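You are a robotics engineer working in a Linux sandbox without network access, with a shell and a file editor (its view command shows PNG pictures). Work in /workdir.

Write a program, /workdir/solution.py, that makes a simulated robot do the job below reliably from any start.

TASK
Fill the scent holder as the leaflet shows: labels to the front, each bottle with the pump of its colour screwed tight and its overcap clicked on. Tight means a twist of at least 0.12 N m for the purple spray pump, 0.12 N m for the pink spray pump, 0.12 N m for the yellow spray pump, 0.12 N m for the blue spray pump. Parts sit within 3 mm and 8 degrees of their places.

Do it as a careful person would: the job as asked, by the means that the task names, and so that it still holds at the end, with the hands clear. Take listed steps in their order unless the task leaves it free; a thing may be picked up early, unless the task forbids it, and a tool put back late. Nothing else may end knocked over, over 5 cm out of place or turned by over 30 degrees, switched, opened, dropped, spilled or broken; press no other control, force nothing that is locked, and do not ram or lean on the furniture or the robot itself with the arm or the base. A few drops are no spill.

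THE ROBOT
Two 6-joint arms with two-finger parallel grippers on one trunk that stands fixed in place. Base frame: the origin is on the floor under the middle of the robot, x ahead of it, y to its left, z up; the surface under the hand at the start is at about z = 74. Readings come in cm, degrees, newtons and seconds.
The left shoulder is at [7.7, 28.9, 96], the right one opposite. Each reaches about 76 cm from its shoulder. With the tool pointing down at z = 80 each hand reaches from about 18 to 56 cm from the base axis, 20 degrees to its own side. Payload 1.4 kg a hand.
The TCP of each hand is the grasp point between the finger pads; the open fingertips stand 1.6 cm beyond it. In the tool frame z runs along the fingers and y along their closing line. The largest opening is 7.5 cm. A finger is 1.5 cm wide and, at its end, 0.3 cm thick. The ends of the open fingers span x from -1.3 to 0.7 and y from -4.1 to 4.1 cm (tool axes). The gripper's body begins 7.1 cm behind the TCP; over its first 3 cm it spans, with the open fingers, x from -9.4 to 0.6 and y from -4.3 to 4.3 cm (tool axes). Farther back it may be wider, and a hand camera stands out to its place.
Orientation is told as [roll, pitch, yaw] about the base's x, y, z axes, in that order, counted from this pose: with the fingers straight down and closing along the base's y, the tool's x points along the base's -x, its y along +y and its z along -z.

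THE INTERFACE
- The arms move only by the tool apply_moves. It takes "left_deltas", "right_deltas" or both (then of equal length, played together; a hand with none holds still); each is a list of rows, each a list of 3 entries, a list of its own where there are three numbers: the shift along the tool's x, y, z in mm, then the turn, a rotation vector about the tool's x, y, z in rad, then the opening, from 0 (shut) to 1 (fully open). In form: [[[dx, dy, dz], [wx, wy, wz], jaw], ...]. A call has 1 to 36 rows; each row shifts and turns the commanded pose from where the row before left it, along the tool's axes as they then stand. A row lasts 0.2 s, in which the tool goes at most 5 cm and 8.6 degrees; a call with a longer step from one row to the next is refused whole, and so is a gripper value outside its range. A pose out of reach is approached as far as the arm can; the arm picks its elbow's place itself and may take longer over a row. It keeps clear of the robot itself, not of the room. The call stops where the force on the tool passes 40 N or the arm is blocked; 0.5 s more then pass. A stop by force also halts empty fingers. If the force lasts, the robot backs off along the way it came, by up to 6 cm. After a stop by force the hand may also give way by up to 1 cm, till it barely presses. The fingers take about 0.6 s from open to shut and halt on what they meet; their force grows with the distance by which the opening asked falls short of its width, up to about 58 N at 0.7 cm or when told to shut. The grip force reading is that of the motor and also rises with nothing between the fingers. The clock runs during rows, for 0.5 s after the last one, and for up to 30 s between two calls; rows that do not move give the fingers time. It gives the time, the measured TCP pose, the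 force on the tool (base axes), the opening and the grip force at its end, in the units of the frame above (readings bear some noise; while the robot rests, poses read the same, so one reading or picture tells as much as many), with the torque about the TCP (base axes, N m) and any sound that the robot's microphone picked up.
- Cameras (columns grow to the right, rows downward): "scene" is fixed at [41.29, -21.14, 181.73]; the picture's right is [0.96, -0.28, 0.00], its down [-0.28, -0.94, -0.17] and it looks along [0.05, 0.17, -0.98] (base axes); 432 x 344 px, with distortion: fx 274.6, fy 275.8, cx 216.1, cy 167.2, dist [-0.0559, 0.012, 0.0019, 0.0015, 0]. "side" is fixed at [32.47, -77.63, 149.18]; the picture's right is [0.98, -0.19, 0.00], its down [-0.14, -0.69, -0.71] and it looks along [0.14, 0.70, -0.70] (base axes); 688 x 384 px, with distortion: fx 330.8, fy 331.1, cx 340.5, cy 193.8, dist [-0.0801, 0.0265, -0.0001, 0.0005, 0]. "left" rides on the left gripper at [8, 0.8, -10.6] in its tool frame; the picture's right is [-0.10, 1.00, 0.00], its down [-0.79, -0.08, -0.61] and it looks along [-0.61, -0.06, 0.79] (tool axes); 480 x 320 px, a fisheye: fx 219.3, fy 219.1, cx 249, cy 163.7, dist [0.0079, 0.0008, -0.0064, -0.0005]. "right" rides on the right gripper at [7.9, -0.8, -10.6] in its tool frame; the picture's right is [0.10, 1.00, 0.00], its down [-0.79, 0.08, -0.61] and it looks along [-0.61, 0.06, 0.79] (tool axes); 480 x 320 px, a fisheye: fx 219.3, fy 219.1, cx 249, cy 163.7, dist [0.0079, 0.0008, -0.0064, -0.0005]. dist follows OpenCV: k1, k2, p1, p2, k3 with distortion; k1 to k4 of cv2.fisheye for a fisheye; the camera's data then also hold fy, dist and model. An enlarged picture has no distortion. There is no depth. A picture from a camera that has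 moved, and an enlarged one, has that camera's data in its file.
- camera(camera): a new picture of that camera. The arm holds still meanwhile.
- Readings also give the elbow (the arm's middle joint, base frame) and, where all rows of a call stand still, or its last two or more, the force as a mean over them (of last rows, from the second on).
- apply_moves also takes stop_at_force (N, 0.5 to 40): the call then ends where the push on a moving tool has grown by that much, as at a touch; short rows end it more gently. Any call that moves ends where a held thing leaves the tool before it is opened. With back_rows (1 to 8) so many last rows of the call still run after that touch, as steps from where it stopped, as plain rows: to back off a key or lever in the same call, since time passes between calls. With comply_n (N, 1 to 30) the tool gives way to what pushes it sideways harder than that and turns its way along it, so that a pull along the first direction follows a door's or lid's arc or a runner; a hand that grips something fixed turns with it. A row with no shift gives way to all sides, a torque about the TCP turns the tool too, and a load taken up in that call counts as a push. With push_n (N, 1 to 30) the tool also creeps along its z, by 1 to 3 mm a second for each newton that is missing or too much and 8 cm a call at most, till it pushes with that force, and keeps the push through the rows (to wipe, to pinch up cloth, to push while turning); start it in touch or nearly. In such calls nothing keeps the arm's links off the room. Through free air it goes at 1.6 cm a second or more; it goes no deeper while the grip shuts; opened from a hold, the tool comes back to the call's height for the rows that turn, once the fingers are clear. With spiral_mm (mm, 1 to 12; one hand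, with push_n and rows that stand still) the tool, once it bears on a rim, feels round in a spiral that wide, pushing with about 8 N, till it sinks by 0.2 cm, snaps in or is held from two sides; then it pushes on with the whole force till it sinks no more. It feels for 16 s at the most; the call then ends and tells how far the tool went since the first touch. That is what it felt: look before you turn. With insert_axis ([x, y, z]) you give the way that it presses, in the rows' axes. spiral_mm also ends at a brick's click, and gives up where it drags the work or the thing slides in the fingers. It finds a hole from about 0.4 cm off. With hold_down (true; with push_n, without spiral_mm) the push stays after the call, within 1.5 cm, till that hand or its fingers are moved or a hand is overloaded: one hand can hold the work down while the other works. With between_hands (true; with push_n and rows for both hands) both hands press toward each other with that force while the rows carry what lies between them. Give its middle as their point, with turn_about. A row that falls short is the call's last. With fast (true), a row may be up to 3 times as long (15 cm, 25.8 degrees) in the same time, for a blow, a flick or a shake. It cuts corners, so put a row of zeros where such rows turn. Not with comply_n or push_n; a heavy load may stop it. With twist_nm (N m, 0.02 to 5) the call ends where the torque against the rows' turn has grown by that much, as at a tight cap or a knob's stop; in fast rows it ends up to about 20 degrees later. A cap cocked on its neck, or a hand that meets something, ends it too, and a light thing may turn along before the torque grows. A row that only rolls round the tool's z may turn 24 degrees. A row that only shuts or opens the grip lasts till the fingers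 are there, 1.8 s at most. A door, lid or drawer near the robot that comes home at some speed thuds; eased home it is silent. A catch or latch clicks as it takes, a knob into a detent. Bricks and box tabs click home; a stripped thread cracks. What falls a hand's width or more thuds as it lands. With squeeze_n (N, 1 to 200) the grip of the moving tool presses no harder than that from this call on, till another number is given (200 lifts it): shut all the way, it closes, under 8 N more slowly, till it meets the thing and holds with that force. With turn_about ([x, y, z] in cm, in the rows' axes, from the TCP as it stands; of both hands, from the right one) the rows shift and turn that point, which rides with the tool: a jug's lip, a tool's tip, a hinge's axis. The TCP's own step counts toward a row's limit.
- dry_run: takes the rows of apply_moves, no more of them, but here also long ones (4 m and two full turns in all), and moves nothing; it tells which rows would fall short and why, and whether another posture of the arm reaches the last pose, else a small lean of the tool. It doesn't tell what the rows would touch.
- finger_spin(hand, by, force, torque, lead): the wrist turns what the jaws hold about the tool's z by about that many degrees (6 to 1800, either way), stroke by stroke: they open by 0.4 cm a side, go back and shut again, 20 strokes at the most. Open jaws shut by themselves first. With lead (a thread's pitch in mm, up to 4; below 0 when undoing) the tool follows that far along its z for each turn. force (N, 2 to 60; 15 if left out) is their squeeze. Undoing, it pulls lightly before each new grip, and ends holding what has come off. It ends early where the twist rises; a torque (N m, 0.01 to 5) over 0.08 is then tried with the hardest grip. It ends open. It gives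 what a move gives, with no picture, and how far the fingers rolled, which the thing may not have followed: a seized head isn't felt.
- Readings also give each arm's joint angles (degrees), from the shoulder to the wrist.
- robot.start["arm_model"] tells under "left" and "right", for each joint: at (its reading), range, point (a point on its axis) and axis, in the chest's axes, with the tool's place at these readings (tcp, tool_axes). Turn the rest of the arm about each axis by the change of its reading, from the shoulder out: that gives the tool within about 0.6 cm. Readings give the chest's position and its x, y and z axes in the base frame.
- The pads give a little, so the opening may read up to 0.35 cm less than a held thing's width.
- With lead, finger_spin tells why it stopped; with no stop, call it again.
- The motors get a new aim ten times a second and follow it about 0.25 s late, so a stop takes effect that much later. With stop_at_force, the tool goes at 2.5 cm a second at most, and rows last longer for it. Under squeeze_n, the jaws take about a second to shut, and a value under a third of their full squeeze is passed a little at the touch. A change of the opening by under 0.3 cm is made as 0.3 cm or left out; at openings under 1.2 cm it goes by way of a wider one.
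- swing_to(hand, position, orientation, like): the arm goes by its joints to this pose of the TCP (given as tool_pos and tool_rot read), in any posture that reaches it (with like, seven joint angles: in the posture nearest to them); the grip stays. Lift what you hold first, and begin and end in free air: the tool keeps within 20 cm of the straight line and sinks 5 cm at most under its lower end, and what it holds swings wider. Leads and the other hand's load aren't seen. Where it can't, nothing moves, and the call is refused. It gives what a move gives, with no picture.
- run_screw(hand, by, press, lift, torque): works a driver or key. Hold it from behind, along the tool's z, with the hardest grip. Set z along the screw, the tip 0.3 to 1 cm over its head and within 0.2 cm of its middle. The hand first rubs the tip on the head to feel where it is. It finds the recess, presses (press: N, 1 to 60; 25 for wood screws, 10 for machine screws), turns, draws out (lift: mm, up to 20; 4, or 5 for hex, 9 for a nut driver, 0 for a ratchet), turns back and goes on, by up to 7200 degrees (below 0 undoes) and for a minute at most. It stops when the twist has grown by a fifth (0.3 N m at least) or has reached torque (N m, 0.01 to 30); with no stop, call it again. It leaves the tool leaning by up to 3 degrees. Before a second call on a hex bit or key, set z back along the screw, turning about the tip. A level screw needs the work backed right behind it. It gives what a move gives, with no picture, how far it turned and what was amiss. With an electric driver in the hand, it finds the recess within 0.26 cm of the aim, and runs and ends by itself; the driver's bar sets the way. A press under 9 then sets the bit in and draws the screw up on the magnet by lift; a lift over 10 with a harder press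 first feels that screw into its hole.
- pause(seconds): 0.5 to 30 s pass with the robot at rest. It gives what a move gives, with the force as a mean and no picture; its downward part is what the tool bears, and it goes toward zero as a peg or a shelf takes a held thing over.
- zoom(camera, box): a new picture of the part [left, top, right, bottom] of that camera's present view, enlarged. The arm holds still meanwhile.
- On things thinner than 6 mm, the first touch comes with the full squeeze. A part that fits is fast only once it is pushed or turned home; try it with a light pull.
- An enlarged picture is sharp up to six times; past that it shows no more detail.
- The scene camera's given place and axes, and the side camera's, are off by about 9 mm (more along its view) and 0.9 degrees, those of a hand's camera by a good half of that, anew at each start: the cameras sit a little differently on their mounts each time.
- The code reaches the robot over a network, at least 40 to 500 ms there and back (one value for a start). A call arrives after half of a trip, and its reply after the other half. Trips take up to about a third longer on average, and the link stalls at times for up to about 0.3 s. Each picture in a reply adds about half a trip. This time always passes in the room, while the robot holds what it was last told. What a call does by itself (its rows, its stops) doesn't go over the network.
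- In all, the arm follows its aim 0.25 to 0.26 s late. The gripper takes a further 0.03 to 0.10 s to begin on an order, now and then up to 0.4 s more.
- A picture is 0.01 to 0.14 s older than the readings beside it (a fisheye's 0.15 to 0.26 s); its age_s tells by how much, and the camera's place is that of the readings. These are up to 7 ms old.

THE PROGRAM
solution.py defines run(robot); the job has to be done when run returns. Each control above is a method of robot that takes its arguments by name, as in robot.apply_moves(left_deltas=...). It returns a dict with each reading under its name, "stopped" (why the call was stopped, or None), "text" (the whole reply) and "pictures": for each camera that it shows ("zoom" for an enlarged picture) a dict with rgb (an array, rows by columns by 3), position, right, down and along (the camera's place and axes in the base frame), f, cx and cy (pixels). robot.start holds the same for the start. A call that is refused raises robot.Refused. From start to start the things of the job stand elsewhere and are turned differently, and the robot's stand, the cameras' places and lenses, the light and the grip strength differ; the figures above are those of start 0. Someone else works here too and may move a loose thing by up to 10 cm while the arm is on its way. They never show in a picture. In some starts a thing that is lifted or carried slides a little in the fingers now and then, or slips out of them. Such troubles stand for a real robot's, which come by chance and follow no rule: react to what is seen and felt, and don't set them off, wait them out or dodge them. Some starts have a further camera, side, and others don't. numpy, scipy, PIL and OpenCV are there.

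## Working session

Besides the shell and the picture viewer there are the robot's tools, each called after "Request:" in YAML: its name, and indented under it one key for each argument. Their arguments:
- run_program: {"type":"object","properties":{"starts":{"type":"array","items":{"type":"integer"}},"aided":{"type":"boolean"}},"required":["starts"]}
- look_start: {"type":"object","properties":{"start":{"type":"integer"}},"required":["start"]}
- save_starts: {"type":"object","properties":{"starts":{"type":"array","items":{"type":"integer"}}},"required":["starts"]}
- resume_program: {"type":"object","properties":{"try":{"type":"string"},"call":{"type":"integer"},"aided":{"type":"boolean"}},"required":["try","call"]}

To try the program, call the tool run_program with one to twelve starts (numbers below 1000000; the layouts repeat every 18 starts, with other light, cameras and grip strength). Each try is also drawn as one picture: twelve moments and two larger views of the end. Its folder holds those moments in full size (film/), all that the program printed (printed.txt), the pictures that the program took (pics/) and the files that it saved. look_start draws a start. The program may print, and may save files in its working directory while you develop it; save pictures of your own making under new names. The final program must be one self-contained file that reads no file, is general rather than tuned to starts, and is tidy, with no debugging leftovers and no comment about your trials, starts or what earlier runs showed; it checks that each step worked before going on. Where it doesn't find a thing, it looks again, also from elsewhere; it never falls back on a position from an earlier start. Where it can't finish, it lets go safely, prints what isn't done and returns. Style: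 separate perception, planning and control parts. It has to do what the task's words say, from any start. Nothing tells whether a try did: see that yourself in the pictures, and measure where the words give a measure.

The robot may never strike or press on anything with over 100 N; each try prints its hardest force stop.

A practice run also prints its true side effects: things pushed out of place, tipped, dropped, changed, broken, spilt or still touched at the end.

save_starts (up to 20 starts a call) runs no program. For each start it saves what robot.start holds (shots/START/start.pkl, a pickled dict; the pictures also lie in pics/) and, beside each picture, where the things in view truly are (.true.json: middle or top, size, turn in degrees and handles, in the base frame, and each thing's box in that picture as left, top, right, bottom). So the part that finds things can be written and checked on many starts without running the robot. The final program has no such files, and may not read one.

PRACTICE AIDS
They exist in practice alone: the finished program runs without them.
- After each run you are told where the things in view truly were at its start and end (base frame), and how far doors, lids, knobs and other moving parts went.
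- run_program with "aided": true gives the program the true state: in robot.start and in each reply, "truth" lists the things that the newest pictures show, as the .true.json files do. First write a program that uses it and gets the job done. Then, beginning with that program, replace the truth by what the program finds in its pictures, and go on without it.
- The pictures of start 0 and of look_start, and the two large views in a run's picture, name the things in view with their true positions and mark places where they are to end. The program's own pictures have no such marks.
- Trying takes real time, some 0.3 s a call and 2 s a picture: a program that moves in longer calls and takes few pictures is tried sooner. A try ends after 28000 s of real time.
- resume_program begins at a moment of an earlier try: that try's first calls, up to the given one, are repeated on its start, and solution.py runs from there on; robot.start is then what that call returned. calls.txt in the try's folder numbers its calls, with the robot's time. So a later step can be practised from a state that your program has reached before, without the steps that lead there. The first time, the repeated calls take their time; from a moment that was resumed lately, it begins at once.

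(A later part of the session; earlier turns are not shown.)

```bash
cd /workdir/dev; cat src/2_perception*
```

```text
# ======================================================================================
# Perception
# ======================================================================================

TABLE_COLOUR = np.array([0.66, 0.64, 0.54])
# Hue, its tolerance and the least saturation of each paint.
PAINTS = {"purple": (272, 28, 0.16), "pink": (345, 20, 0.18), "yellow": (48.5, 9, 0.38),
          "blue": (211, 9, 0.42), "wood": (27, 14, 0.32)}

Body = namedtuple("Body", "shape pose")
Edge = namedtuple("Edge", "points pixels normals paint gloss")
Fit = namedtuple("Fit", "pose score frame information")
Sighting = namedtuple("Sighting", "camera joints of_holder seen frame weight")


def ramp(value, width):
    return np.clip(0.5 + value / width, 0, 1)


class Picture:
    """A white-balanced picture without distortion, with the pose of its camera."""

    def __init__(self, rgb, focal, centre, camera, joints=None):
        self.rgb = cv2.GaussianBlur(np.float32(rgb), (0, 0), 0.7)
        self.focal, self.centre = focal, np.array(centre)
        self.camera, self.joints = camera, joints
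        self.size = np.array(rgb.shape[1::-1])
        self.masks = {}

    @property
    def eye(self):
        return self.camera[:3, 3]

    @cached_property
    def hsv(self):
        return cv2.split(cv2.cvtColor(cv2.GaussianBlur(self.rgb, (0, 0), 0.8), cv2.COLOR_RGB2HSV))

    def local(self, points):
        return (points - self.eye) @ self.camera[:3, :3]

    def pixels(self, points):
        local = self.local(points)
        return self.centre + self.focal * local[..., :2] / np.maximum(local[..., 2:], 0.5)

    def holds(self, pixels, margin=1):
        return ((pixels > margin) & (pixels < self.size - 1 - margin)).all(-1)

    def read(self, image, pixels):
        x, y = np.moveaxis(np.clip(pixels + 0.5, 0, self.size - 1).astype(int), -1, 0)
        return image[y, x]

    def mask(self, paint):
        """How much each pixel looks like this paint, from 0 to 1."""
        if paint not in self.masks:
            hue, saturation, value = self.hsv
            if paint in PAINTS:
                middle, width, least = PAINTS[paint]
                mask = (ramp(width - abs(wrap(hue - middle)), 0.6 * width)
                        * ramp(saturation - least, 0.14) * ramp(value - 0.07, 0.05))
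            elif paint == "white":
                mask = ramp(0.17 - saturation, 0.1) * ramp(value - 0.3, 0.1)
            elif paint == "dark":
                mask = ramp(0.3 - value, 0.1) * ramp(0.3 - saturation, 0.15)
            else:
                detail = abs(value - cv2.GaussianBlur(value, (0, 0), 3)) / (value + 0.05)
                mask = (ramp(cv2.blur(np.minimum(detail, 0.1), (15, 15)) - 0.012, 0.016)
                        * ramp(0.25 - saturation, 0.15) * ramp(value - 0.3, 0.1))
                mask = cv2.dilate(mask, np.ones((25, 25)))
                mask = cv2.dilate(cv2.erode(mask, np.ones((91, 91))), np.ones((51, 51)))
            self.masks[paint] = np.float32(mask)
        return self.masks[paint]


def in_line(eye, points, bodies):
    """The solids, with their poses, that lie near a sight line to these points."""
    lines = (points - eye) / np.linalg.norm(points - eye, axis=1, keepdims=True)
    for body in bodies:
        for solid in body.shape:
            toward = apply(body.pose, solid.middle) - eye
            aside = toward @ toward - (lines @ toward).max(initial=0) ** 2
            if solid.facing is None and aside < (solid.radius + 0.6) ** 2:
                yield solid, body.pose


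def hidden(eye, points, bodies, margin=0.1):
    """Which of these points lie behind one of the bodies."""
    out = np.zeros(len(points), bool)
    for solid, T in in_line(eye, points, bodies):
        back = inverse(T)
        out |= solid.entry(apply(back, eye), apply(back, points), margin) < 0.995
    return out


class Cameras:
    """Takes pictures, and gives each the camera's calibrated pose."""

    def __init__(self, robot, calibration):
        self.robot, self.calibration = robot, calibration
        self.lenses = robot.start["pictures"]
        self.gains = {name: self.white_balance(name) for name in self.lenses}

    def size(self, name):
        return np.array(self.lenses[name]["rgb"].shape[1::-1])

    def lens_pixels(self, name, camera, points):
        """Where points fall in the camera's own, distorted picture."""
        lens, local = self.lenses[name], apply(inverse(camera), points)
        k = lens["dist"]
        radius = np.hypot(local[:, 0], local[:, 1]) + 1e-9
        angle = np.arctan2(radius, local[:, 2])
        if lens["model"] == "fisheye":
            bent = angle * np.polyval([*k[::-1], 1], np.minimum(angle, 1.3) ** 2)
        else:
            slope = np.tan(np.minimum(angle, 1.1))
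            bent = slope * (1 + k[0] * slope ** 2 + k[1] * slope ** 4)
        return [lens["cx"], lens["cy"]] + local[:, :2] * (lens["f"] * bent / radius)[:, None]

    def white_balance(self, name):
        lens = self.lenses[name]
        table = corners(np.arange(28, 62), np.arange(-50, 50), [TABLE])
        pixels = self.lens_pixels(name, camera_pose(lens), table).round().astype(int)
        x, y = pixels[((pixels > 0) & (pixels < self.size(name))).all(1)].T
        colours = lens["rgb"][y, x].astype(float)
        bright = colours[colours.sum(1) >= np.percentile(colours.sum(1), 45)]
        return TABLE_COLOUR / np.median(bright, 0)

    def zoom(self, name, low, high):
        box = [float(v) for v in (*low, *high)]
        data = self.robot.zoom(camera=name, box=box)["pictures"]["zoom"]
        joints = None
        if name in HANDS:
            model = self.calibration.models[name]
            joints = model.chain.inverse(camera_pose(data) @ inverse(model.given_mount))[0]
        return Picture(data["rgb"] * self.gains[name], data["f"], (data["cx"], data["cy"]),
                       self.calibration.camera(name, joints), joints)

    def close_up(self, name, camera, points):
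        """An enlarged picture of these points, or of as many as are in view."""
        size = self.size(name)
        pixels = np.clip(self.lens_pixels(name, camera, points), 0, size)
        aspect = size.min() if name in HANDS else size
        span = np.clip((np.ptp(pixels, axis=0) + 8) / aspect, 0.25 if name in HANDS else 0.17, 1)
        span = span.max() * aspect
        low = np.clip((pixels.min(0) + pixels.max(0) - span) / 2, 0, size - span)
        return self.zoom(name, low, low + span)

    def overview(self, name):
        """A wide picture; that of a fixed camera is pieced together from enlarged ones."""
        size = self.size(name)
        if name in HANDS:
            low = (size - size.min()) / 2
            return self.zoom(name, low, size - low)
        focal, centre, span = 3 * self.lenses[name]["f"], 1.5 * size, size * 0.355
        canvas = np.zeros((*(3 * size[::-1]), 3), np.float32)
        for place in itertools.product((0, 0.5, 1), repeat=2):
            low = place * (size - span)
            tile = self.zoom(name, low, low + span)
            scale = focal / tile.focal
            warp = np.c_[scale * np.eye(2), centre - scale * tile.centre]
            cv2.warpAffine(tile.rgb, warp, canvas.shape[1::-1], canvas,
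                           borderMode=cv2.BORDER_TRANSPARENT)
        return Picture(canvas, focal, centre, tile.camera)


def silhouette(picture, points, spacing, margin):
    """Points along the outline of a convex solid, with the outward normals in the picture."""
    depth = picture.local(points)[:, 2]
    pixels = picture.pixels(points)
    first = cv2.convexHull(np.float32(pixels), returnPoints=False).ravel()
    second = np.roll(first, -1)
    sides = pixels[second] - pixels[first]
    lengths = np.linalg.norm(sides, axis=1) + 1e-9
    ends = np.r_[0, np.cumsum(lengths)]
    steps = np.arange(spacing / 2, ends[-1], max(spacing, ends[-1] / 1500))
    side = np.searchsorted(ends, steps) - 1
    part = (steps - ends[side]) / lengths[side]
    a, b = first[side], second[side]
    near, far = np.maximum(depth[a], 0.5), np.maximum(depth[b], 0.5)
    part = (part * near / (part * near + (1 - part) * far))[:, None]
    normals = sides[side, ::-1] * [1, -1] / lengths[side, None]
    normals *= np.sign(((pixels[a] - pixels[first].mean(0)) * normals).sum())
    found = points[a] * (1 - part) + points[b] * part
    keep = picture.holds(picture.pixels(found), margin) & (np.minimum(near, far) > 1)
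    return found[keep], normals[keep]


def visible_edges(picture, body, others, spacing=5, margin=4):
    """The parts of the body's outlines that should show in the picture."""
    edges, eye = [], apply(inverse(body.pose), picture.eye)
    for solid in body.shape:
        toward = eye - solid.middle
        flat = solid.facing is not None
        if solid.paint is None or flat and toward @ solid.facing < 0.15 * np.linalg.norm(toward):
            continue
        points, normals = silhouette(picture, apply(body.pose, solid.points), spacing, margin)
        pixel_size = picture.local(points)[:, 2:] / picture.focal
        outward = 3 * pixel_size * normals @ picture.camera[:3, :2].T
        keep = np.ones(len(points), bool)
        own = Body([other for other in body.shape if other is not solid], body.pose)
        for other, T in in_line(picture.eye, points, [own, *others]):
            back = inverse(T)
            start, is_own = apply(back, picture.eye), T is body.pose
            if flat and is_own:
                keep &= other.entry(start, apply(back, points), -0.05) > 0.995
                continue
            outside, inside = (other.entry(start, apply(back, points + sign * outward),
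                                           0.0 if is_own else 0.1) for sign in (1, -1))
            keep &= inside > 0.995
            keep &= outside == np.inf if other.paint == solid.paint else is_own | (outside > 0.99)
        if keep.any():
            gloss = 0.2 / pixel_size.mean() if solid.paint in COLOURS and not flat else 0
            edges.append(Edge(apply(inverse(body.pose), points[keep]),
                              picture.pixels(points[keep]), normals[keep], solid.paint, gloss))
    return edges


def find_edge(picture, edge, reach):
    """Searches across an expected edge: the offsets in pixels, and how sure each is."""
    fine = 2 if reach <= 6 else 1
    across = np.arange(-reach - 13, reach + 6.01, 1 / fine)
    places = np.float32(edge.pixels[:, None] + edge.normals[:, None] * across[None, :, None])
    along = np.float32(edge.normals[:, None, ::-1] * [1, -1])

    def profile(image):
        return sum(cv2.remap(image, places + step * along, None, cv2.INTER_LINEAR,
                             borderMode=cv2.BORDER_REPLICATE) for step in (-1.2, 0, 1.2)) / 3

    def beside(values, sign):
        return sum(np.roll(values, -sign * step * fine, 1) for step in (2, 3, 4)) / 3

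    colours = profile(picture.rgb)
    change = np.roll(colours, -fine, 1) - np.roll(colours, fine, 1)
    strength = np.linalg.norm(change, axis=2)
    if edge.paint == "hole":
        inner, outer = beside(colours.sum(2), -1), beside(colours.sum(2), 1)
        strength = np.maximum(change.sum(2), 0) / 1.7
        weight = np.clip(4 * (outer - inner) / (outer + 0.05), 0, 1)
    elif edge.paint in ("any", "print"):
        weight = np.ones_like(strength)
    else:
        paint = profile(picture.mask(edge.paint))
        inner, band = beside(paint, -1), int(min(edge.gloss, 8) * fine)
        if band > 1:
            inner = 0.4 * inner + 0.6 * maximum_filter1d(inner, band, 1, origin=(band - 1) // 2)
        weight = np.clip(1.3 * inner, 0, 1) * (1 - 0.85 * beside(paint, 1))
    peak = (strength >= np.roll(strength, 1, 1)) & (strength >= np.roll(strength, -1, 1))
    merit = (np.sqrt(strength) * weight * peak * (abs(across) <= reach)
             * np.exp(-0.5 * (across / (1.2 * reach)) ** 2))
    rows, best = np.arange(len(merit)), np.clip(merit.argmax(1), 1, len(across) - 2)
    before, top, after = (strength[rows, best + step] for step in (-1, 0, 1))
    between = np.clip(0.5 * (before - after) / (before - 2 * top + after - 1e-9), -0.5, 0.5)
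    sure = ramp(top - 0.035, 0.04) * ramp(weight[rows, best] - 0.4, 0.5) * (merit[rows, best] > 0)
    return across[best] + between / fine, sure


def fit(picture, body, spread, others=(), reach=0.5, frame=None):
    """Moves a body so that its outlines meet the picture's edges.

    `spread` tells how far it may be off (cm and degrees) in `frame`, by default the base's
    axes at its middle. `reach` (cm) is how far edges are first looked for.
    """
    middle = apply(body.pose, body.shape[0].middle)
    frame = shift(*middle) if frame is None else frame
    anchor = inverse(frame) @ body.pose
    prior = np.diag(np.r_[spread[:3], np.radians(spread[3:])] ** -2.0)
    first = np.clip(reach * picture.focal / np.linalg.norm(middle - picture.eye), 4, 48)
    x, T = np.zeros(6), body.pose
    for pixels in [first / 2 ** k for k in range(4) if first / 2 ** k > 3.5] + [3, 3]:
        edges = visible_edges(picture, Body(body.shape, T), others)
        if sum(len(edge.points) for edge in edges) < 8:
            return Fit(body.pose, 0.0, frame, np.zeros((6, 6)))
        offsets, sure = np.hstack([find_edge(picture, edge, round(pixels)) for edge in edges])
        points, seen, normals = (np.vstack([edge[k] for edge in edges]) for k in range(3))
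        seen = seen + normals * offsets[:, None]
        for step in range(4):
            placed = apply(T, points)
            local = picture.local(placed)
            misses = ((seen - picture.pixels(placed)) * normals).sum(1)
            scale = max(0.7, pixels / (2 + 2 * step))
            weights = sure / (1 + (misses / scale) ** 2) ** 2 / (6 * scale ** 2)
            slope = np.c_[normals, -(normals * local[:, :2]).sum(1) / local[:, 2]]
            slope = slope * picture.focal / local[:, 2:] @ picture.camera[:3, :3].T @ frame[:3, :3]
            jacobian = np.c_[slope, np.cross(apply(inverse(frame), placed) - x[:3], slope)]
            information = jacobian.T @ (jacobian * weights[:, None])
            x += np.linalg.solve(information + prior, jacobian.T @ (weights * misses) - prior @ x)
            T = frame @ from_twist(x) @ anchor
    score = np.mean(np.minimum(2 * sure, 1) * (abs(misses) < 1.8))
    return Fit(T, score, frame, information)


def track(picture, body, spread, others=(), frame=None):
    """Fits a body near its pose; while it fits badly, also from starts a little aside."""
    steps = np.diag([0.5, 0.5, 0.5]) @ picture.camera[:3, :3].T
    best = fit(picture, body, spread, others, frame=frame)
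    for step in [*steps, *-steps]:
        if best.score < 0.85:
            found = fit(picture, Body(body.shape, shift(*step) @ body.pose), spread, others,
                        frame=None if frame is None else shift(*step) @ frame)
            best = found if found.score > best.score + 0.06 else best
    return best


def height_on_axis(picture, shape, base, heights, others):
< truncated lines 306-347 >
..., :2].reshape(-1, 6) * 30, middles[chosen] * 6 / depth].round()
    groups = np.unique(keys, axis=0, return_inverse=True)[1].ravel()
    for group in np.unique(groups):
        members = chosen[groups == group]
        typical = Body(shape, poses[members[len(members) // 2]])
        edges = [edge for edge in visible_edges(picture, typical, (), max(1.5 * band, 3), -400)
                 if edge.paint == solid.paint]
        if not edges:
            continue
        normals = band * np.vstack([edge.normals for edge in edges])
        points = np.vstack([edge.points for edge in edges])
        rim = picture.pixels(points @ poses[members, :3, :3].transpose(0, 2, 1)
                             + poses[members, None, :3, 3])

        def mean(image, pixels):
            shown = picture.holds(pixels) & (picture.read(limit, pixels) > depths[members, None])
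            return (picture.read(image, pixels) * shown).sum(1) / (shown.sum(1) + 1e-6), shown.mean(1)

        filled, shown = np.mean([mean(unmarked, rim - k * normals) for k in (0.5, 1, 2)], 0)
        spilled = np.mean([mean(mask, rim + k * normals)[0] for k in (0.4, 1)], 0)
        scores[members] = (filled - spilled) * ramp(shown - 0.35, 0.4)
    return scores


def search(picture, shape, poses, spread, others=(), tries=5):
    """The best fit that begins at one of these poses; its score is 0 if there is none."""
    scores = coverage(picture, shape, poses, others)
    middles = poses[:, :3, :3] @ shape[0].middle + poses[:, :3, 3]
    reach = np.clip(0.1 * shape[0].radius, 0.4, 1.5)
    best = Fit(None, 0.0, None, None)
    for _ in range(tries):
        if best.score > 0.85 or scores.max(initial=0) < max(0.15, best.score - 0.15):
            break
        k = scores.argmax()
        found = fit(picture, Body(shape, poses[k]), spread, others, reach)
        best = max(best, found._replace(score=found.score ** 0.6 * scores[k] ** 0.4),
                   key=lambda result: result.score)
        alike = np.einsum("nij,ij->n", poses[:, :3, :3], poses[k, :3, :3]) > 2.93
        scores[alike & (np.linalg.norm(middles - middles[k], axis=1) < 1.2 * reach)] = 0
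    return best


def rummage(picture, shape, poses, spread, others):
    """Like `search`, but the thing may also lean on something."""
    best = first = search(picture, shape, poses, spread, others, tries=8)
    if 0 < first.score < 0.72:
        middle = shift(*apply(first.pose, shape[0].middle))
        for tilt in ((0, 0), (20, 0), (-20, 0), (0, 20), (0, -20)):
            start = middle @ turn("XY", *tilt) @ inverse(middle) @ first.pose
            found = fit(picture, Body(shape, start), (1.5, 1.5, 1.5, 15, 15, 15), others, 1.0)
            best = found if found.score - 0.1 > best.score else best
    return best


def fit_held(picture, body, tool, others, leeway):
    """Fits a held body. It is taken to have slid or turned only where that fits much better."""
    pad = tool @ shift(z=PAD)
    frame = shift(*pad[:3, 3]) @ turn("Z", heading_of(tool))
    best = fit(picture, body, (0.13, 0.12, 0.4, 1, 1.5, 1), others, frame=frame)
    if best.score < 0.75:
        steps = np.linspace(-leeway, leeway, 21)
        offsets = corners(steps, [0], steps) @ pad[:3, :3].T
        turned = [pad @ turn("Y", pitch) @ inverse(pad) @ body.pose
                  for pitch in np.arange(-16 * leeway, 16 * leeway + 1, 8)]
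        poses = np.repeat(turned, len(offsets), 0)
        poses[:, :3, 3] += np.tile(offsets, (len(turned), 1))
        slid = search(picture, body.shape, poses, (0.3, 0.3, 0.4, 3, 3, 3), others, tries=8)
        if slid.score > 0:
            slid = fit(picture, Body(body.shape, slid.pose), (0.3, 0.15, 0.3, 1, 4, 1), others,
                       frame=pad)
            best = slid if slid.score > best.score + 0.12 else best
    return best


def grid(xs, ys, yaws=(0,), rest=np.eye(4)):
    """Poses on the table: a thing resting in this way at every place and yaw."""
    turned = np.array([standing(0, 0, yaw) @ rest for yaw in yaws])
    places = corners(xs, ys, [0])
    poses = np.repeat(turned, len(places), 0)
    poses[:, :3, 3] += np.tile(places, (len(turned), 1))
    return poses


def around(T, leeway, yaws=(0,), heights=(0,)):
    """Poses near T, also turned about the vertical."""
    steps = np.linspace(-leeway, leeway, 19)
    offsets = corners(steps, steps, heights)
    poses = np.repeat([pose(turn("Z", yaw)[:3, :3] @ T[:3, :3], T[:3, 3]) for yaw in yaws],
                      len(offsets), 0)
    poses[:, :3, 3] += np.tile(offsets, (len(yaws), 1))
    return poses


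def paint_share(picture, points, paint, others):
    """How much these points show the paint, and the share of them that is in sight."""
    pixels = picture.pixels(points)
    shown = picture.holds(pixels) & ~hidden(picture.eye, points, others)
    share = picture.read(picture.mask(paint), pixels[shown]).mean() if shown.any() else 0.0
    return share, shown.mean()


def label_evidence(picture, colour, T, others):
    """For the bottle's four faces, the label's first: above 0 speaks for a label there."""
    evidence = np.zeros(4)
    for k in range(4):
        face = T @ turn("Z", 90 * k) @ shift(y=-BOTTLE_HALF)
        toward = picture.eye - apply(face, (0, 0, 4.5))
        facing = -face[:3, 1] @ toward / np.linalg.norm(toward)
        across = np.linspace(-1.2, 1.2, 7)
        middle = apply(face, corners(across, [0], np.linspace(3.1, 4.9, 7)))
        plain, shown = paint_share(picture, middle, colour, others)
        strips = [paint_share(picture, apply(face, corners(across, [0], heights)), colour, others)
                  for heights in ((2.0, 2.4), (7.0, 7.2))]
        border = min((share for share, seen in strips if seen > 0.4), default=0.0)
        trust = ramp(facing - 0.3, 0.3) * ramp(shown - 0.45, 0.4)
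        evidence[k] = trust * (8 * np.clip(border - plain - 0.2, 0, 0.7) - 5 * ramp(plain - 0.7, 0.3))
    return evidence


def read_plates(picture, holder, others):
    """How much each name plate of the holder shows each colour."""
    shares = np.zeros((len(POCKETS), len(COLOURS)))
    for row, y in zip(shares, POCKETS):
        plate = corners([-HOLDER_HALF[0] - 0.2], y + np.linspace(-2.6, 2.6, 14), (0.6, 1.4, 2.2))
        row[:] = [np.prod(paint_share(picture, apply(holder, plate), colour, others))
                  for colour in COLOURS]
    return shares


class Calibration:
    """Finds the errors of arms and cameras, and the holder's pose, from sightings of both."""

    FIXED_SPREAD = np.r_[0.7, 0.7, 1.2, np.radians([0.7] * 3)]
    ARM_NOISE = np.diag(np.r_[[0.05] * 3, np.radians([0.1] * 3)] ** 2)

    def __init__(self, start):
        self.models = {hand: ArmModel(start, hand) for hand in HANDS}
        self.given = {name: camera_pose(data) for name, data in start["pictures"].items()
                      if name not in HANDS}
        self.errors = {name: np.zeros(6) for name in self.given}
        self.holder = None
        self.sightings = []

    def camera(self, name, joints=None):
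        if name in HANDS:
            return self.models[name].tool(joints) @ self.models[name].mount
        return self.given[name] @ from_twist(self.errors[name])

    def add(self, name, picture, found, of_holder=True):
        """Notes a fit of the holder, or else of the camera's own fingers."""
        back = inverse(picture.camera)
        frame = back @ found.frame
        noise = adjoint(inverse(frame)) @ self.ARM_NOISE @ adjoint(inverse(frame)).T
        spread = 4 * np.linalg.inv(found.information + 1e-3 * np.eye(6))
        weight = np.linalg.cholesky(np.linalg.inv(spread + noise * of_holder)).T
        self.sightings.append(
            Sighting(name, picture.joints, of_holder, back @ found.pose, frame, weight))

    def sighting_cameras(self):
        cameras = {name: itertools.repeat(self.camera(name)) for name in self.given}
        for hand, model in self.models.items():
            joints = [sight.joints for sight in self.sightings if sight.camera == hand]
            cameras[hand] = iter(model.tools(joints) @ model.mount if joints else ())
        return [next(cameras[sight.camera]) for sight in self.sightings]

    def solve(self):
        first = np.r_[self.holder[:2, 3], yaw_of(self.holder)]
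        parts = [self.models[hand].errors for hand in HANDS] + list(self.errors.values())
        spreads = np.hstack([ArmModel.SPREAD] * 2 + [self.FIXED_SPREAD] * len(self.errors))
        ends = np.cumsum([len(part) for part in parts])

        def misses(x):
            for part, values in zip(parts, np.split(x[3:] * spreads, ends)):
                part[:] = values
            self.holder = standing(*x[:3])
            out = [x[3:]]
            for sight, camera in zip(self.sightings, self.sighting_cameras()):
                expected = (inverse(camera) @ self.holder if sight.of_holder
                            else inverse(self.models[sight.camera].mount))
                miss = sight.weight @ to_twist(
                    inverse(sight.frame) @ expected @ inverse(sight.seen) @ sight.frame)
                out.append(miss / (1 + miss @ miss / 25) ** 0.25)
            return np.hstack(out)

        start = np.r_[first, np.hstack(parts) / spreads]
        misses(least_squares(misses, start, max_nfev=8, xtol=1e-4).x)


class Thing:
    """A thing on the table. Its pose is None as long as it is not found."""

    def __init__(self, kind, colour=None):
        self.kind, self.colour = kind, colour
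        self.pose = None
        self.placed = self.done = False
        self.trouble = None
        self.label_odds = np.zeros(4)

    def __str__(self):
        return f"{self.colour} {self.kind}" if self.colour else self.kind

    def shape_at(self, T):
        if self.kind == "bottle":
            return bottle_shape(self.colour, self.label_known)
        if self.kind == "pump":
            return pump_shape(self.colour, tube=bool(is_lying(T)))
        if self.kind == "cap":
            return cap_shape(self.colour)
        return {"holder": holder_shape, "leaflet": leaflet_shape, "stand": stand_shape}[self.kind]()

    @property
    def shape(self):
        return self.shape_at(self.pose)

    @property
    def middle(self):
        return apply(self.pose, self.shape[0].middle)

    @property
    def label_known(self):
        return bool(self.label_odds[0] - self.label_odds[1:].max() > 3)

    def note_label(self, picture, others):
        """Weighs what the picture shows, and turns the pose to the likeliest label face."""
        odds = self.label_odds + label_evidence(picture, self.colour, self.pose, others)
        best = int(odds.argmax())
        self.label_odds = np.roll(np.clip(odds, -8, 8), -best)
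        self.pose = self.pose @ turn("Z", 90 * best)


class Scene:
    """All things of the job, and where each belongs."""

    ON_TABLE = (2, 2, 0.1, 0.3, 0.3, 15)
    NEAR_BY = (2, 2, 0.4, 0.7, 0.7, 15)
    ASKEW = (2, 2, 0.4, 4, 4, 15)
    FOUND = 0.25

    def __init__(self):
        self.holder, self.leaflet, self.stand = Thing("holder"), Thing("leaflet"), Thing("stand")
        self.bottles, self.pumps, self.caps = (
            {colour: Thing(kind, colour) for colour in COLOURS} for kind in ("bottle", "pump", "cap"))
        self.things = [self.holder, self.leaflet, self.stand, *self.bottles.values(),
                       *self.pumps.values(), *self.caps.values()]
        self.order = None

    def bodies(self, *but):
        return [Body(thing.shape, thing.pose) for thing in self.things
                if thing.pose is not None and thing not in but]

    def parts(self, colour):
        return [self.bottles[colour], self.pumps[colour], self.caps[colour]]

    @staticmethod
    def seat_height(thing):
        """How high the thing ends above the floor of its pocket."""
        return {"bottle": 0.0, "pump": PUMP_SEAT, "cap": CAP_SEAT}[thing.kind]

    def goal(self, thing):
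        y = POCKETS[self.order.index(thing.colour)]
        return self.holder.pose @ shift(0, y, POCKET_FLOOR + self.seat_height(thing)) @ turn("Z", -90)

    def possible_poses(self, thing, upset=False, xs=None, ys=None):
        """The poses in which the thing may be found, one set for each way of resting."""
        if thing is self.holder:
            return [grid(np.arange(34, 64.0), np.arange(-22, 22.0), np.arange(-16, 17, 4))]
        if thing is self.leaflet:
            return [grid(np.arange(52, 86, 1.5), np.arange(-36, 36, 2), np.arange(-40, 41, 5))]
        if xs is None:
            step = {"stand": 1.0, "bottle": 0.7}.get(thing.kind, 0.5)
            xs, ys = np.arange(22, 82, step), np.arange(-64, 64, step)
        if thing is self.stand:
            return [grid(xs, ys, np.arange(0, 180, 8))]
        in_order = {"bottle": 1, "pump": 0, "cap": 1}[thing.kind]
        sets = [grid(xs, ys, yaws, rest) for rest, yaws in RESTS[thing.kind][:3 if upset else in_order]]
        if thing.kind == "pump" and self.stand.pose is not None:
            sets.insert(0, self.stand.pose @ grid(np.arange(-10.4, 10.5, 0.4), (-0.4, 0, 0.4),
                                                  rest=shift(z=STAND_HEIGHT - TABLE)))
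        return sets

    def seek(self, picture, thing, sets, hands=(), method=search, spread=ON_TABLE):
        """The best fit from these sets of poses; the earlier ones are the likelier."""
        best = Fit(None, 0.0, None, None)
        for poses in sets:
            upright_pump = thing.kind == "pump" and not is_lying(poses[0])
            others = [*self.bodies(thing, self.stand if upright_pump else None), *hands]
            found = method(picture, thing.shape_at(poses[0]), poses, spread, others)
            best = found if found.score > 1.05 * best.score else best
        return best

    def survey(self, picture, hands=(), upset=False):
        """Searches the picture for all things that are not found yet."""
        for thing in self.missing():
            found = self.seek(picture, thing, self.possible_poses(thing, upset), hands)
            if found.score > self.FOUND:
                thing.pose = found.pose

    def review(self, picture, things, hands=(), upset=False):
        """Takes note of those loose things that the picture clearly shows somewhere else."""
        steps = np.arange(-11, 11.1, 0.55)
        for thing in things:
            before = thing.middle
            sets = self.possible_poses(thing, upset, before[0] + steps, before[1] + steps)
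            found = self.seek(picture, thing, sets, hands)
            if found.score > 0.6:
                moved = apply(found.pose, thing.shape[0].middle) - before
                if np.linalg.norm(moved[:2]) > 2.5:
                    thing.pose, thing.label_odds = found.pose, np.zeros(4)

    def loose(self):
        return [thing for thing in self.things[2:] if thing.pose is not None and not thing.placed]

    def missing(self):
        return [thing for thing in self.things if thing.pose is None]
```

```bash
cd /workdir/dev; sed -n 300,352p src/2_perception.py; cat src/3_planning.py
```

```text
                        frame=None if frame is None else shift(*step) @ frame)
            best = found if found.score > best.score + 0.06 else best
    return best


def height_on_axis(picture, shape, base, heights, others):
    """How high above a pose, and on its axis, a round thing stands; and the fit's score."""
    fits = [fit(picture, Body(shape, base @ shift(z=height)), (0.04, 0.04, 0.3, 0.1, 0.1, 0.1),
                others, 0.25) for height in heights]
    best = max(fits, key=lambda found: found.score)
    return apply(inverse(base), best.pose[:3, 3])[2], best.score


def screen(picture, paint, bodies):
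    """For each pixel, the depth beyond which it tells nothing about a thing of this paint."""
    out = np.full(picture.rgb.shape[:2], np.inf, np.float32)
    layers = []
    for body in bodies:
        for solid in body.shape:
            points = apply(body.pose, solid.points)
            depths = picture.local(points)[:, 2]
            if depths.min() > 1 and (solid.facing is None or solid.paint == paint):
                layers.append((0.0 if solid.paint == paint else float(depths.max()), points))
    for depth, points in sorted(layers, key=lambda layer: -layer[0]):
        cv2.fillConvexPoly(out, cv2.convexHull(np.int32(picture.pixels(points))), depth)
    return out


def coverage(picture, shape, poses, others=()):
    """For each pose: how well the shape's paint fills its outline and ends there."""
    solid = shape[0]
    middles = poses[:, :3, :3] @ solid.middle + poses[:, :3, 3]
    depths = picture.local(middles)[:, 2]
    scores = np.zeros(len(poses))
    if not (depths > 3).any():
        return scores
    depth = np.median(depths[depths > 3])
    marks = min(3.4, 0.75 * solid.radius) * picture.focal / depth
    band = np.clip(0.1 * solid.radius, 0.3, 1.2) * picture.focal / depth
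    mask = picture.mask(solid.paint)
    unmarked = cv2.morphologyEx(mask, cv2.MORPH_CLOSE, np.ones([int(min(marks, 240)) | 1] * 2))
    near_paint = picture.read(cv2.blur(unmarked, (15, 15)), picture.pixels(middles)) > 0.1
    chosen = np.nonzero(near_paint & (depths > 3))[0]
    chosen = chosen[~hidden(picture.eye, middles[chosen], others, -0.5)]
    limit = screen(picture, solid.paint, others)

    # Poses that are turned alike and lie close together share one outline.
    keys = np.c_[poses[chosen, :3, :2].reshape(-1, 6) * 30, middles[chosen] * 6 / depth].round()
    groups = np.unique(keys, axis=0, return_inverse=True)[1].ravel()
    for group in np.unique(groups):
        members = chosen[groups == group]
        typical = Body(shape, poses[members[len(members) // 2]])
        edges = [edge for edge in visible_edges(picture, typical, (), max(1.5 * band, 3), -400)


# ======================================================================================
# Planning
# ======================================================================================

# How each kind is held: its width, the height of the grip on it, the opening on the way in,
# the squeeze (N), how far the empty hand rises to be clear of it, and how far it is lifted.
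Hold = namedtuple("Hold", "width height opening squeeze rise lift")
HOLDS = {"bottle": Hold(2 * BOTTLE_HALF, 5.6, 6.2, 25, 7.0, 7.0),
         "pump": Hold(2 * COLLAR_RADIUS, 1.2, 4.3, 20, 5.0, 8.3),
         "cap": Hold(2 * CAP_RADIUS, 1.9, 4.3, 12, 4.5, 4.5)}
LEANS = np.arange(-175, 181, 5)
PARKED = {hand: tool_pose((19, 50 * side, 97), 58 * side, 0) for hand, side in zip(HANDS, (1, -1))}

Transfer = namedtuple("Transfer", "hand grasp goal final")
Stroke = namedtuple("Stroke", "hand lean first last")


@lru_cache(64)
def hand_spheres(opening):
    """Rows of x, y, z and radius that cover the hand, with a margin, in the tool frame."""
    finger = [(0.6, 0.2, 1.6, 0.12), (-0.57, 0.2, 1.6, 0.12), (0.6, 0.4, 0.5, 0.3),
              (-1.4, 0.4, 0.5, 0.3), (0.6, 0.6, -0.6, 0.35), (-2.3, 0.6, -0.6, 0.35),
              (0.2, 0.9, -2.2, 0.8), (-1.8, 0.9, -2.2, 0.8), (-3.5, 0.9, -2.2, 0.8)]
    finger += [(x, 1.1, -4.2, 1.3) for x in (-0.3, -2.6, -4.9)]
    finger += [(x, 1.2, -6.4, 1.7) for x in (-0.6, -4.0, -7.4)]
    spheres = [(x, side * (opening / 2 + y), z, r) for x, y, z, r in finger for side in (1, -1)]
    spheres += [(x, y, -9.0, 2.6) for x in (-0.9, -4.4, -7.9) for y in (-3.2, 0, 3.2)]
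    spheres += [(-4.4, 0, z, 5.5) for z in (-13, -17, -21, -25)]
    spheres += [(3.0, 0, -12.5, 1.8), (5.6, 0, -12.0, 1.8), (8.6, 0, -11.4, 3.0)]
    return np.array(spheres)


def load_spheres(kind, in_hand):
    """Spheres that cover a held thing, in the tool frame."""
    rows = {"bottle": [(x, y, z, 0.9) for x, y, z in corners((-1.4, 1.4), (-1.4, 1.4), (0.8, 4, 7))]
            + [(0, 0, 9, 1.2)],
            "pump": [(0, 0, z, 0.4) for z in (-6.5, -4.5, -2.5)] + [(0, 0, 1, 1.4), (0, 0, 3, 1)],
            "cap": [(0, 0, 1, 1.4), (0, 0, 2, 1.4)]}[kind]
    rows = np.array(rows, float)
    return np.c_[apply(in_hand, rows[:, :3]), rows[:, 3]]


def gaps(poses, spheres, bodies, horizon=4.0, floor=TABLE):
    """The room that each sphere has at each tool pose, up to the horizon."""
    points = spheres[:, :3] @ poses[:, :3, :3].transpose(0, 2, 1) + poses[:, None, :3, 3]
    radii = np.tile(spheres[:, 3], len(poses))
    points = points.reshape(-1, 3)
    room = np.minimum(points[:, 2] - floor - radii, horizon)
    for body in bodies:
        for solid in body.shape:
            if solid.facing is None:
                offsets = points - apply(body.pose, solid.middle)
                near = np.einsum("ij,ij->i", offsets, offsets) < (solid.radius + radii + horizon) ** 2
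                gap = solid.gap(apply(inverse(body.pose), points[near])) - radii[near]
                room[near] = np.minimum(room[near], gap)
    return room.reshape(len(poses), -1)


def line(start, end, step=2.0):
    """Poses along the straight way, without the first."""
    spin = Rotation.from_matrix(end[:3, :3] @ start[:3, :3].T).as_rotvec()
    count = int(np.ceil(max(distance(start, end), 25 * np.linalg.norm(spin), 1e-6) / step))
    return np.array([pose(Rotation.from_rotvec(t * spin).as_matrix() @ start[:3, :3],
                          (1 - t) * start[:3, 3] + t * end[:3, 3])
                     for t in np.arange(1, count + 1) / count])


def grasp_pose(kind, heading, lean):
    """The tool's pose in the frame of the thing that it holds."""
    return tool_pose((0, 0, HOLDS[kind].height), heading, lean) @ shift(z=-PAD)


@lru_cache(None)
def grasp_table(kind):
    """Grasps by [sort, variant]; those of one sort hold the thing in the same way."""
    if kind == "bottle":
        return np.array([[grasp_pose(kind, heading, lean)]
                         for lean in LEANS for heading in range(0, 360, 90)])
    return np.array([[grasp_pose(kind, heading, lean) for heading in range(0, 360, 10)]
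                     for lean in LEANS])


class Planner:
    """Chooses hands, grasps, viewpoints and ways that the arms reach and that hit nothing."""

    def __init__(self, scene, models):
        self.scene, self.models = scene, models

    def bearing(self, hand, point):
        x, y = (point - self.models[hand].chain.points[0])[:2]
        return np.degrees(np.arctan2(y, x))

    def strain(self, hand, poses, least=5.0):
        """A cost that grows toward the joints' limits; inf where they are too near."""
        low, high = self.models[hand].chain.limits
        q = self.models[hand].joints(poses)
        room = np.degrees(np.nan_to_num(np.minimum(q - low, high - q), nan=-1.0))
        room[:, 2] = (room[:, 2] - 8) * 0.6
        cost = (np.clip(1 - room / 25, 0, 1) ** 2).sum(1)
        return np.where(room.min(1) > least, cost, np.inf)

    def hand_cost(self, hand, poses, kind, bodies):
        """The cost of having the open hand at these poses, and of rising from them."""
        hold = HOLDS[kind]
        cost = self.strain(hand, poses)
        some = np.isfinite(cost)
        cost[some] += self.strain(hand, shift(z=hold.lift) @ poses[some]) if some.any() else 0
        for rise in (0, hold.rise / 2):
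            some = np.isfinite(cost)
            if some.any():
                room = gaps(shift(z=rise) @ poses[some], hand_spheres(hold.opening), bodies, 1.0)
                crowding = 0.25 * ((1 - room) ** 2).sum(1)
                cost[some] += np.where(room.min(1) > 0, crowding, np.inf)
        leans_back, askew = poses[:, 2, 0] > 0.05, abs(poses[:, 2, 1])
        return cost + 0.7 * (1 + poses[:, 2, 2]) + 2.5 * leans_back + 12 * askew

    def blindness(self, hand, poses, thing):
        """The cost of what the neighbours in the holder hide from the camera at these poses."""
        height = HOLDER_HEIGHT if thing.kind == "bottle" else SHOULDER
        marks = apply(self.scene.goal(self.scene.bottles[thing.colour]),
                      corners((-2, 2), (-2, 2), [height]))
        bodies = [Body(other.shape, other.pose) for other in self.scene.things
                  if other.placed and other.colour != thing.colour]
        eyes = (poses @ self.models[hand].mount)[:, :3, 3] + 1.5 * UP
        return np.array([9 * max(hidden(eye, marks, bodies).mean() - 0.25, 0) for eye in eyes])

    def grasp_costs(self, thing, placements):
        """Costs by [placement, hand, sort, variant], of grasps from above that close level."""
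        table, placements = grasp_table(thing.kind), np.array(placements)
        upward = np.einsum("pi,svij->psvj", placements[:, 2, :3], table[..., :3, :3])
        askew = abs(upward[..., 1])
        p, s, v = np.nonzero((upward[..., 2] < -0.4) & (askew < askew.min((1, 2), keepdims=True) + 0.1))
        costs = np.full((len(placements), len(HANDS), *table.shape[:2]), np.inf)
        for k, hand in enumerate(HANDS):
            costs[p, k, s, v] = self.hand_cost(hand, placements[p] @ table[s, v], thing.kind,
                                               self.scene.bodies(thing))
        return costs

    def final_costs(self, thing):
        """Costs by [hand, sort] of putting the thing in its place."""
        goal = self.scene.goal(thing)
        costs, poses = self.grasp_costs(thing, [goal])[0], goal @ grasp_table(thing.kind)
        costs[:, poses[..., 2, 0] > 0.05] = np.inf
        for hand, cost in zip(HANDS, costs):
            some = np.isfinite(cost)
            cost[some] += self.blindness(hand, poses[some], thing)
        return costs.min(-1)

    def free_spots(self, thing, may_lie):
        """Poses on the table, with room around, in which the thing may be set down."""
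        spots = []
        for rest, _ in RESTS[thing.kind][:2]:
            if may_lie or not is_lying(rest):
                yaws = range(0, 360, 15) if is_lying(rest) or thing.kind == "bottle" else [0]
                spots += list(grid((32, 37, 42), np.arange(-30, 31, 6), yaws, rest))
        if not spots:
            return []
        spots = np.array(spots)
        room = gaps(spots, load_spheres(thing.kind, np.eye(4)), self.scene.bodies(thing), floor=0)
        return list(spots[room.min(1) > 3.5])

    def transfer(self, thing, direct=True, held=None):
        """The next move of the thing: to its goal, or to a spot from which it gets there best.

        `held` names the hand and the thing's pose in it, if it is held already.
        """
        table = grasp_table(thing.kind)
        now = self.grasp_costs(thing, [thing.pose])[0]
        if held:
            likeness = np.einsum("svij,ji->sv", table[..., :3, :3], held[1][:3, :3]).max(1)
            now[:] = np.inf
            now[HANDS.index(held[0]), likeness.argmax()] = 0
        first, last = now.min(-1), self.final_costs(thing)
        places, ways = [self.scene.goal(thing)], [last + (0 if direct else np.inf)]
        spots = []
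        if (first + ways[0]).min() > 5:
            spots = self.free_spots(thing, bool(held) or thing.pose[2, 2] < 0.8)
        if spots:
            lies = np.array([is_lying(spot) for spot in spots])[:, None, None]
            costs = self.grasp_costs(thing, spots).min(-1) + 1.5 * lies
            finish = np.where(lies & (not direct and thing.kind == "bottle"), np.inf, last)
            by_spot = np.full(costs.shape, np.inf)
            for _ in range(3):
                onward = (costs + np.minimum(finish, by_spot.min(0))).min((1, 2), keepdims=True)
                by_spot = costs + onward + 2
            places, ways = places + spots, ways + list(by_spot)
        total = first + np.array(ways)
        if not np.isfinite(total.min()):
            raise Setback(f"no hand can bring the {thing} to its place")
        place, hand, sort = np.unravel_index(total.argmin(), total.shape)
        return Transfer(HANDS[hand], table[sort, now[hand, sort].argmin()], places[place], place == 0)

    def best_yaw(self, hand, thing, goal, in_hand):
        """The goal of a round thing, turned about its axis so that the hand is at ease."""
        goals = np.array([goal @ turn("Z", yaw) for yaw in range(0, 360, 5)])
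        poses = goals @ inverse(in_hand)
        cost = (self.hand_cost(hand, poses, thing.kind, self.scene.bodies(thing))
                + self.blindness(hand, poses, thing) * (goal[2, 3] > TABLE + SHOULDER))
        if not np.isfinite(cost.min()):
            raise Setback(f"the {hand} hand cannot place the {thing} as it holds it")
        return goals[cost.argmin()]

    def drop_off(self, hand, thing, lean):
        """A tool pose with the fingertips just over the table, where there is most room."""
        places = corners(np.arange(32, 60, 3), np.arange(-45, 46, 3), [TABLE + 2.6])
        poses = np.array([tool_pose(place, self.bearing(hand, place), lean) for place in places])
        bodies = self.scene.bodies(thing)
        cost = self.hand_cost(hand, poses, "bottle", bodies)
        cost -= 0.3 * gaps(poses, np.zeros((1, 4)), bodies, 12.0, floor=0)[:, 0]
        if not np.isfinite(cost.min()):
            raise Setback(f"there is no room to put down the {thing}")
        return poses[cost.argmin()]

    def stroke(self, pump, hands=HANDS):
        """The hand, lean and headings that give the longest easy turn of a pump's collar."""
        headings = np.arange(180, -181, -5)
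        bodies = self.scene.bodies(pump)
        options = []
        for hand, lean in itertools.product(hands, range(0, 46, 5)):
            poses = np.array([shift(*pump.pose[:3, 3]) @ grasp_pose("pump", heading, lean)
                              for heading in headings])
            easy = ((self.strain(hand, poses, 8) < 1.2)
                    & np.isfinite(self.strain(hand, shift(z=HOLDS["pump"].rise) @ poses, 2))
                    & (gaps(poses, hand_spheres(HOLDS["pump"].opening), bodies).min(1) > 0.25))
            changes = np.flatnonzero(np.diff(np.r_[0, easy, 0])).reshape(-1, 2)
            options += [Stroke(hand, lean, headings[a], headings[b - 1]) for a, b in changes]
        options = [option for option in options if option.first - option.last >= 30]
        if not options:
            raise Setback(f"no hand can turn the {pump}")
        return max(options, key=lambda o: min(o.first - o.last, 190) - 0.8 * abs(o.lean - 15))

    def pressing(self, thing, top, busy):
        """The hand and tool pose with which to press on top of a thing; `busy` is near already."""
        options = corners(np.arange(-100, 101, 10), np.arange(5, 41, 5), [0])
        poses = np.array([tool_pose(top, heading, lean) @ shift(*-FINGERTIP)
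                          for heading, lean, _ in options])
        room = gaps(poses, hand_spheres(0.0), self.scene.bodies(thing), 2.0).min(1)
        costs = np.array([self.strain(hand, poses, 8) + self.strain(hand, shift(z=3) @ poses)
                          + abs(options[:, 0] - self.bearing(hand, top)) / 90
                          + abs(options[:, 1] - 11) / 10 + (2 - room) + 0.6 * (hand != busy) for hand in HANDS])
        if not np.isfinite(costs.min()):
            raise Setback(f"no hand can press on the {thing}")
        hand, best = np.unravel_index(costs.argmin(), costs.shape)
        return HANDS[hand], poses[best]

    def viewpoint(self, hand, points, aside=0, lean=25, range_=24, but=()):
        """A tool pose, near the one asked for, from which the camera sees these points well."""
        target = points.mean(0)
        bearing = self.bearing(hand, target)
        eye = self.models[hand].mount[:3, 3]
        options = corners(aside + np.arange(-60, 61, 15), np.arange(-30, 56, 10),
                          range_ + np.array([-3, 0, 4, 8, 14]))
        poses = np.array([tool_pose(target, bearing + a, b) @ shift(*-eye - d * np.array([-0.38, 0, 0.92]))
                          for a, b, d in options])
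        cost = (self.strain(hand, poses, 8)
                + (abs(options - [aside, lean, range_]) / [45, 35, 14]).sum(1))
        bodies = self.scene.bodies()
        cost[gaps(poses, hand_spheres(FULL_OPENING), bodies).min(1) < 3] = np.inf
        if not np.isfinite(cost.min()):
            raise Setback(f"the {hand} hand has no place to look from")
        for k in cost.argsort()[:40]:
            cost[k] += 4 * hidden(apply(poses[k], eye), points, self.scene.bodies(*but)).mean() - 10
        return poses[cost.argmin()]

    def arc(self, hand, start, end, lift, bow, extra_turn):
        """A way round the shoulder that rises by `lift` and draws in by `bow` on its middle."""
        pivot = self.models[hand].chain.points[0] * [1, 1, 0]
        ends = np.array([start[:3, 3], end[:3, 3]]) - pivot
        polar = np.c_[np.hypot(*ends.T[:2]), np.arctan2(ends[:, 1], ends[:, 0]), ends[:, 2]]
        change = Rotation.from_matrix(end[:3, :3] @ start[:3, :3].T)
        yaw = wrap(2 * np.arctan2(*change.as_quat()[2:]), 2 * np.pi)
        tip = (Rotation.from_rotvec(-yaw * UP) * change).as_rotvec()
        yaw -= np.sign(yaw) * 2 * np.pi * extra_turn
        length = distance(start, end) + 2 * np.hypot(lift, bow) + 20 * np.hypot(yaw, np.linalg.norm(tip))
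        s = np.linspace(0, np.pi, int(length / 2.5) + 3)[1:, None]
        t, bump = (1 - np.cos(s)) / 2, np.sin(s)
        radius, angle, z = (polar[0] + t * (polar[1] - polar[0]) + bump * [-bow, 0, lift]).T
        poses = np.tile(np.eye(4), (len(t), 1, 1))
        poses[:, :3, 3] = pivot + np.c_[radius * np.cos(angle), radius * np.sin(angle), z]
        poses[:, :3, :3] = (Rotation.from_rotvec(t * yaw * UP)
                            * Rotation.from_rotvec(t * tip)).as_matrix() @ start[:3, :3]
        return poses

    def route(self, hand, start, end, spheres, but=()):
        """A way through free air, as low and as straight as keeps well clear of all things."""
        bodies = self.scene.bodies(*but)
        at_ends = gaps(np.array([start, end]), spheres, bodies)
        shapes = sorted(itertools.product((0, 2, 4, 7, 11, 16), (0, 4, 9, 15), (0, 1)),
                        key=lambda shape: shape[0] + 0.7 * shape[1] + 30 * shape[2])
        best, best_lack = None, 2.2
        for shape in shapes:
            path = self.arc(hand, start, end, *shape)
            if np.isfinite(self.strain(hand, path, 0.5)).all():
                away = [np.linalg.norm(path[:, :3, 3] - T[:3, 3], axis=1)[:, None] for T in (start, end)]
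                wanted = np.minimum(3.0, np.minimum(*(room - 0.2 + 0.2 * far
                                                      for room, far in zip(at_ends, away))))
                room = gaps(path, spheres, bodies)
                lack = (wanted - room).max() + 5 * (room < np.minimum(wanted, 0.6) - 0.2).any()
                if lack < 0.1:
                    return path
                if lack < best_lack:
                    best, best_lack = path, lack
        if best is None:
            raise Setback(f"the {hand} hand finds no free way")
        return best
```

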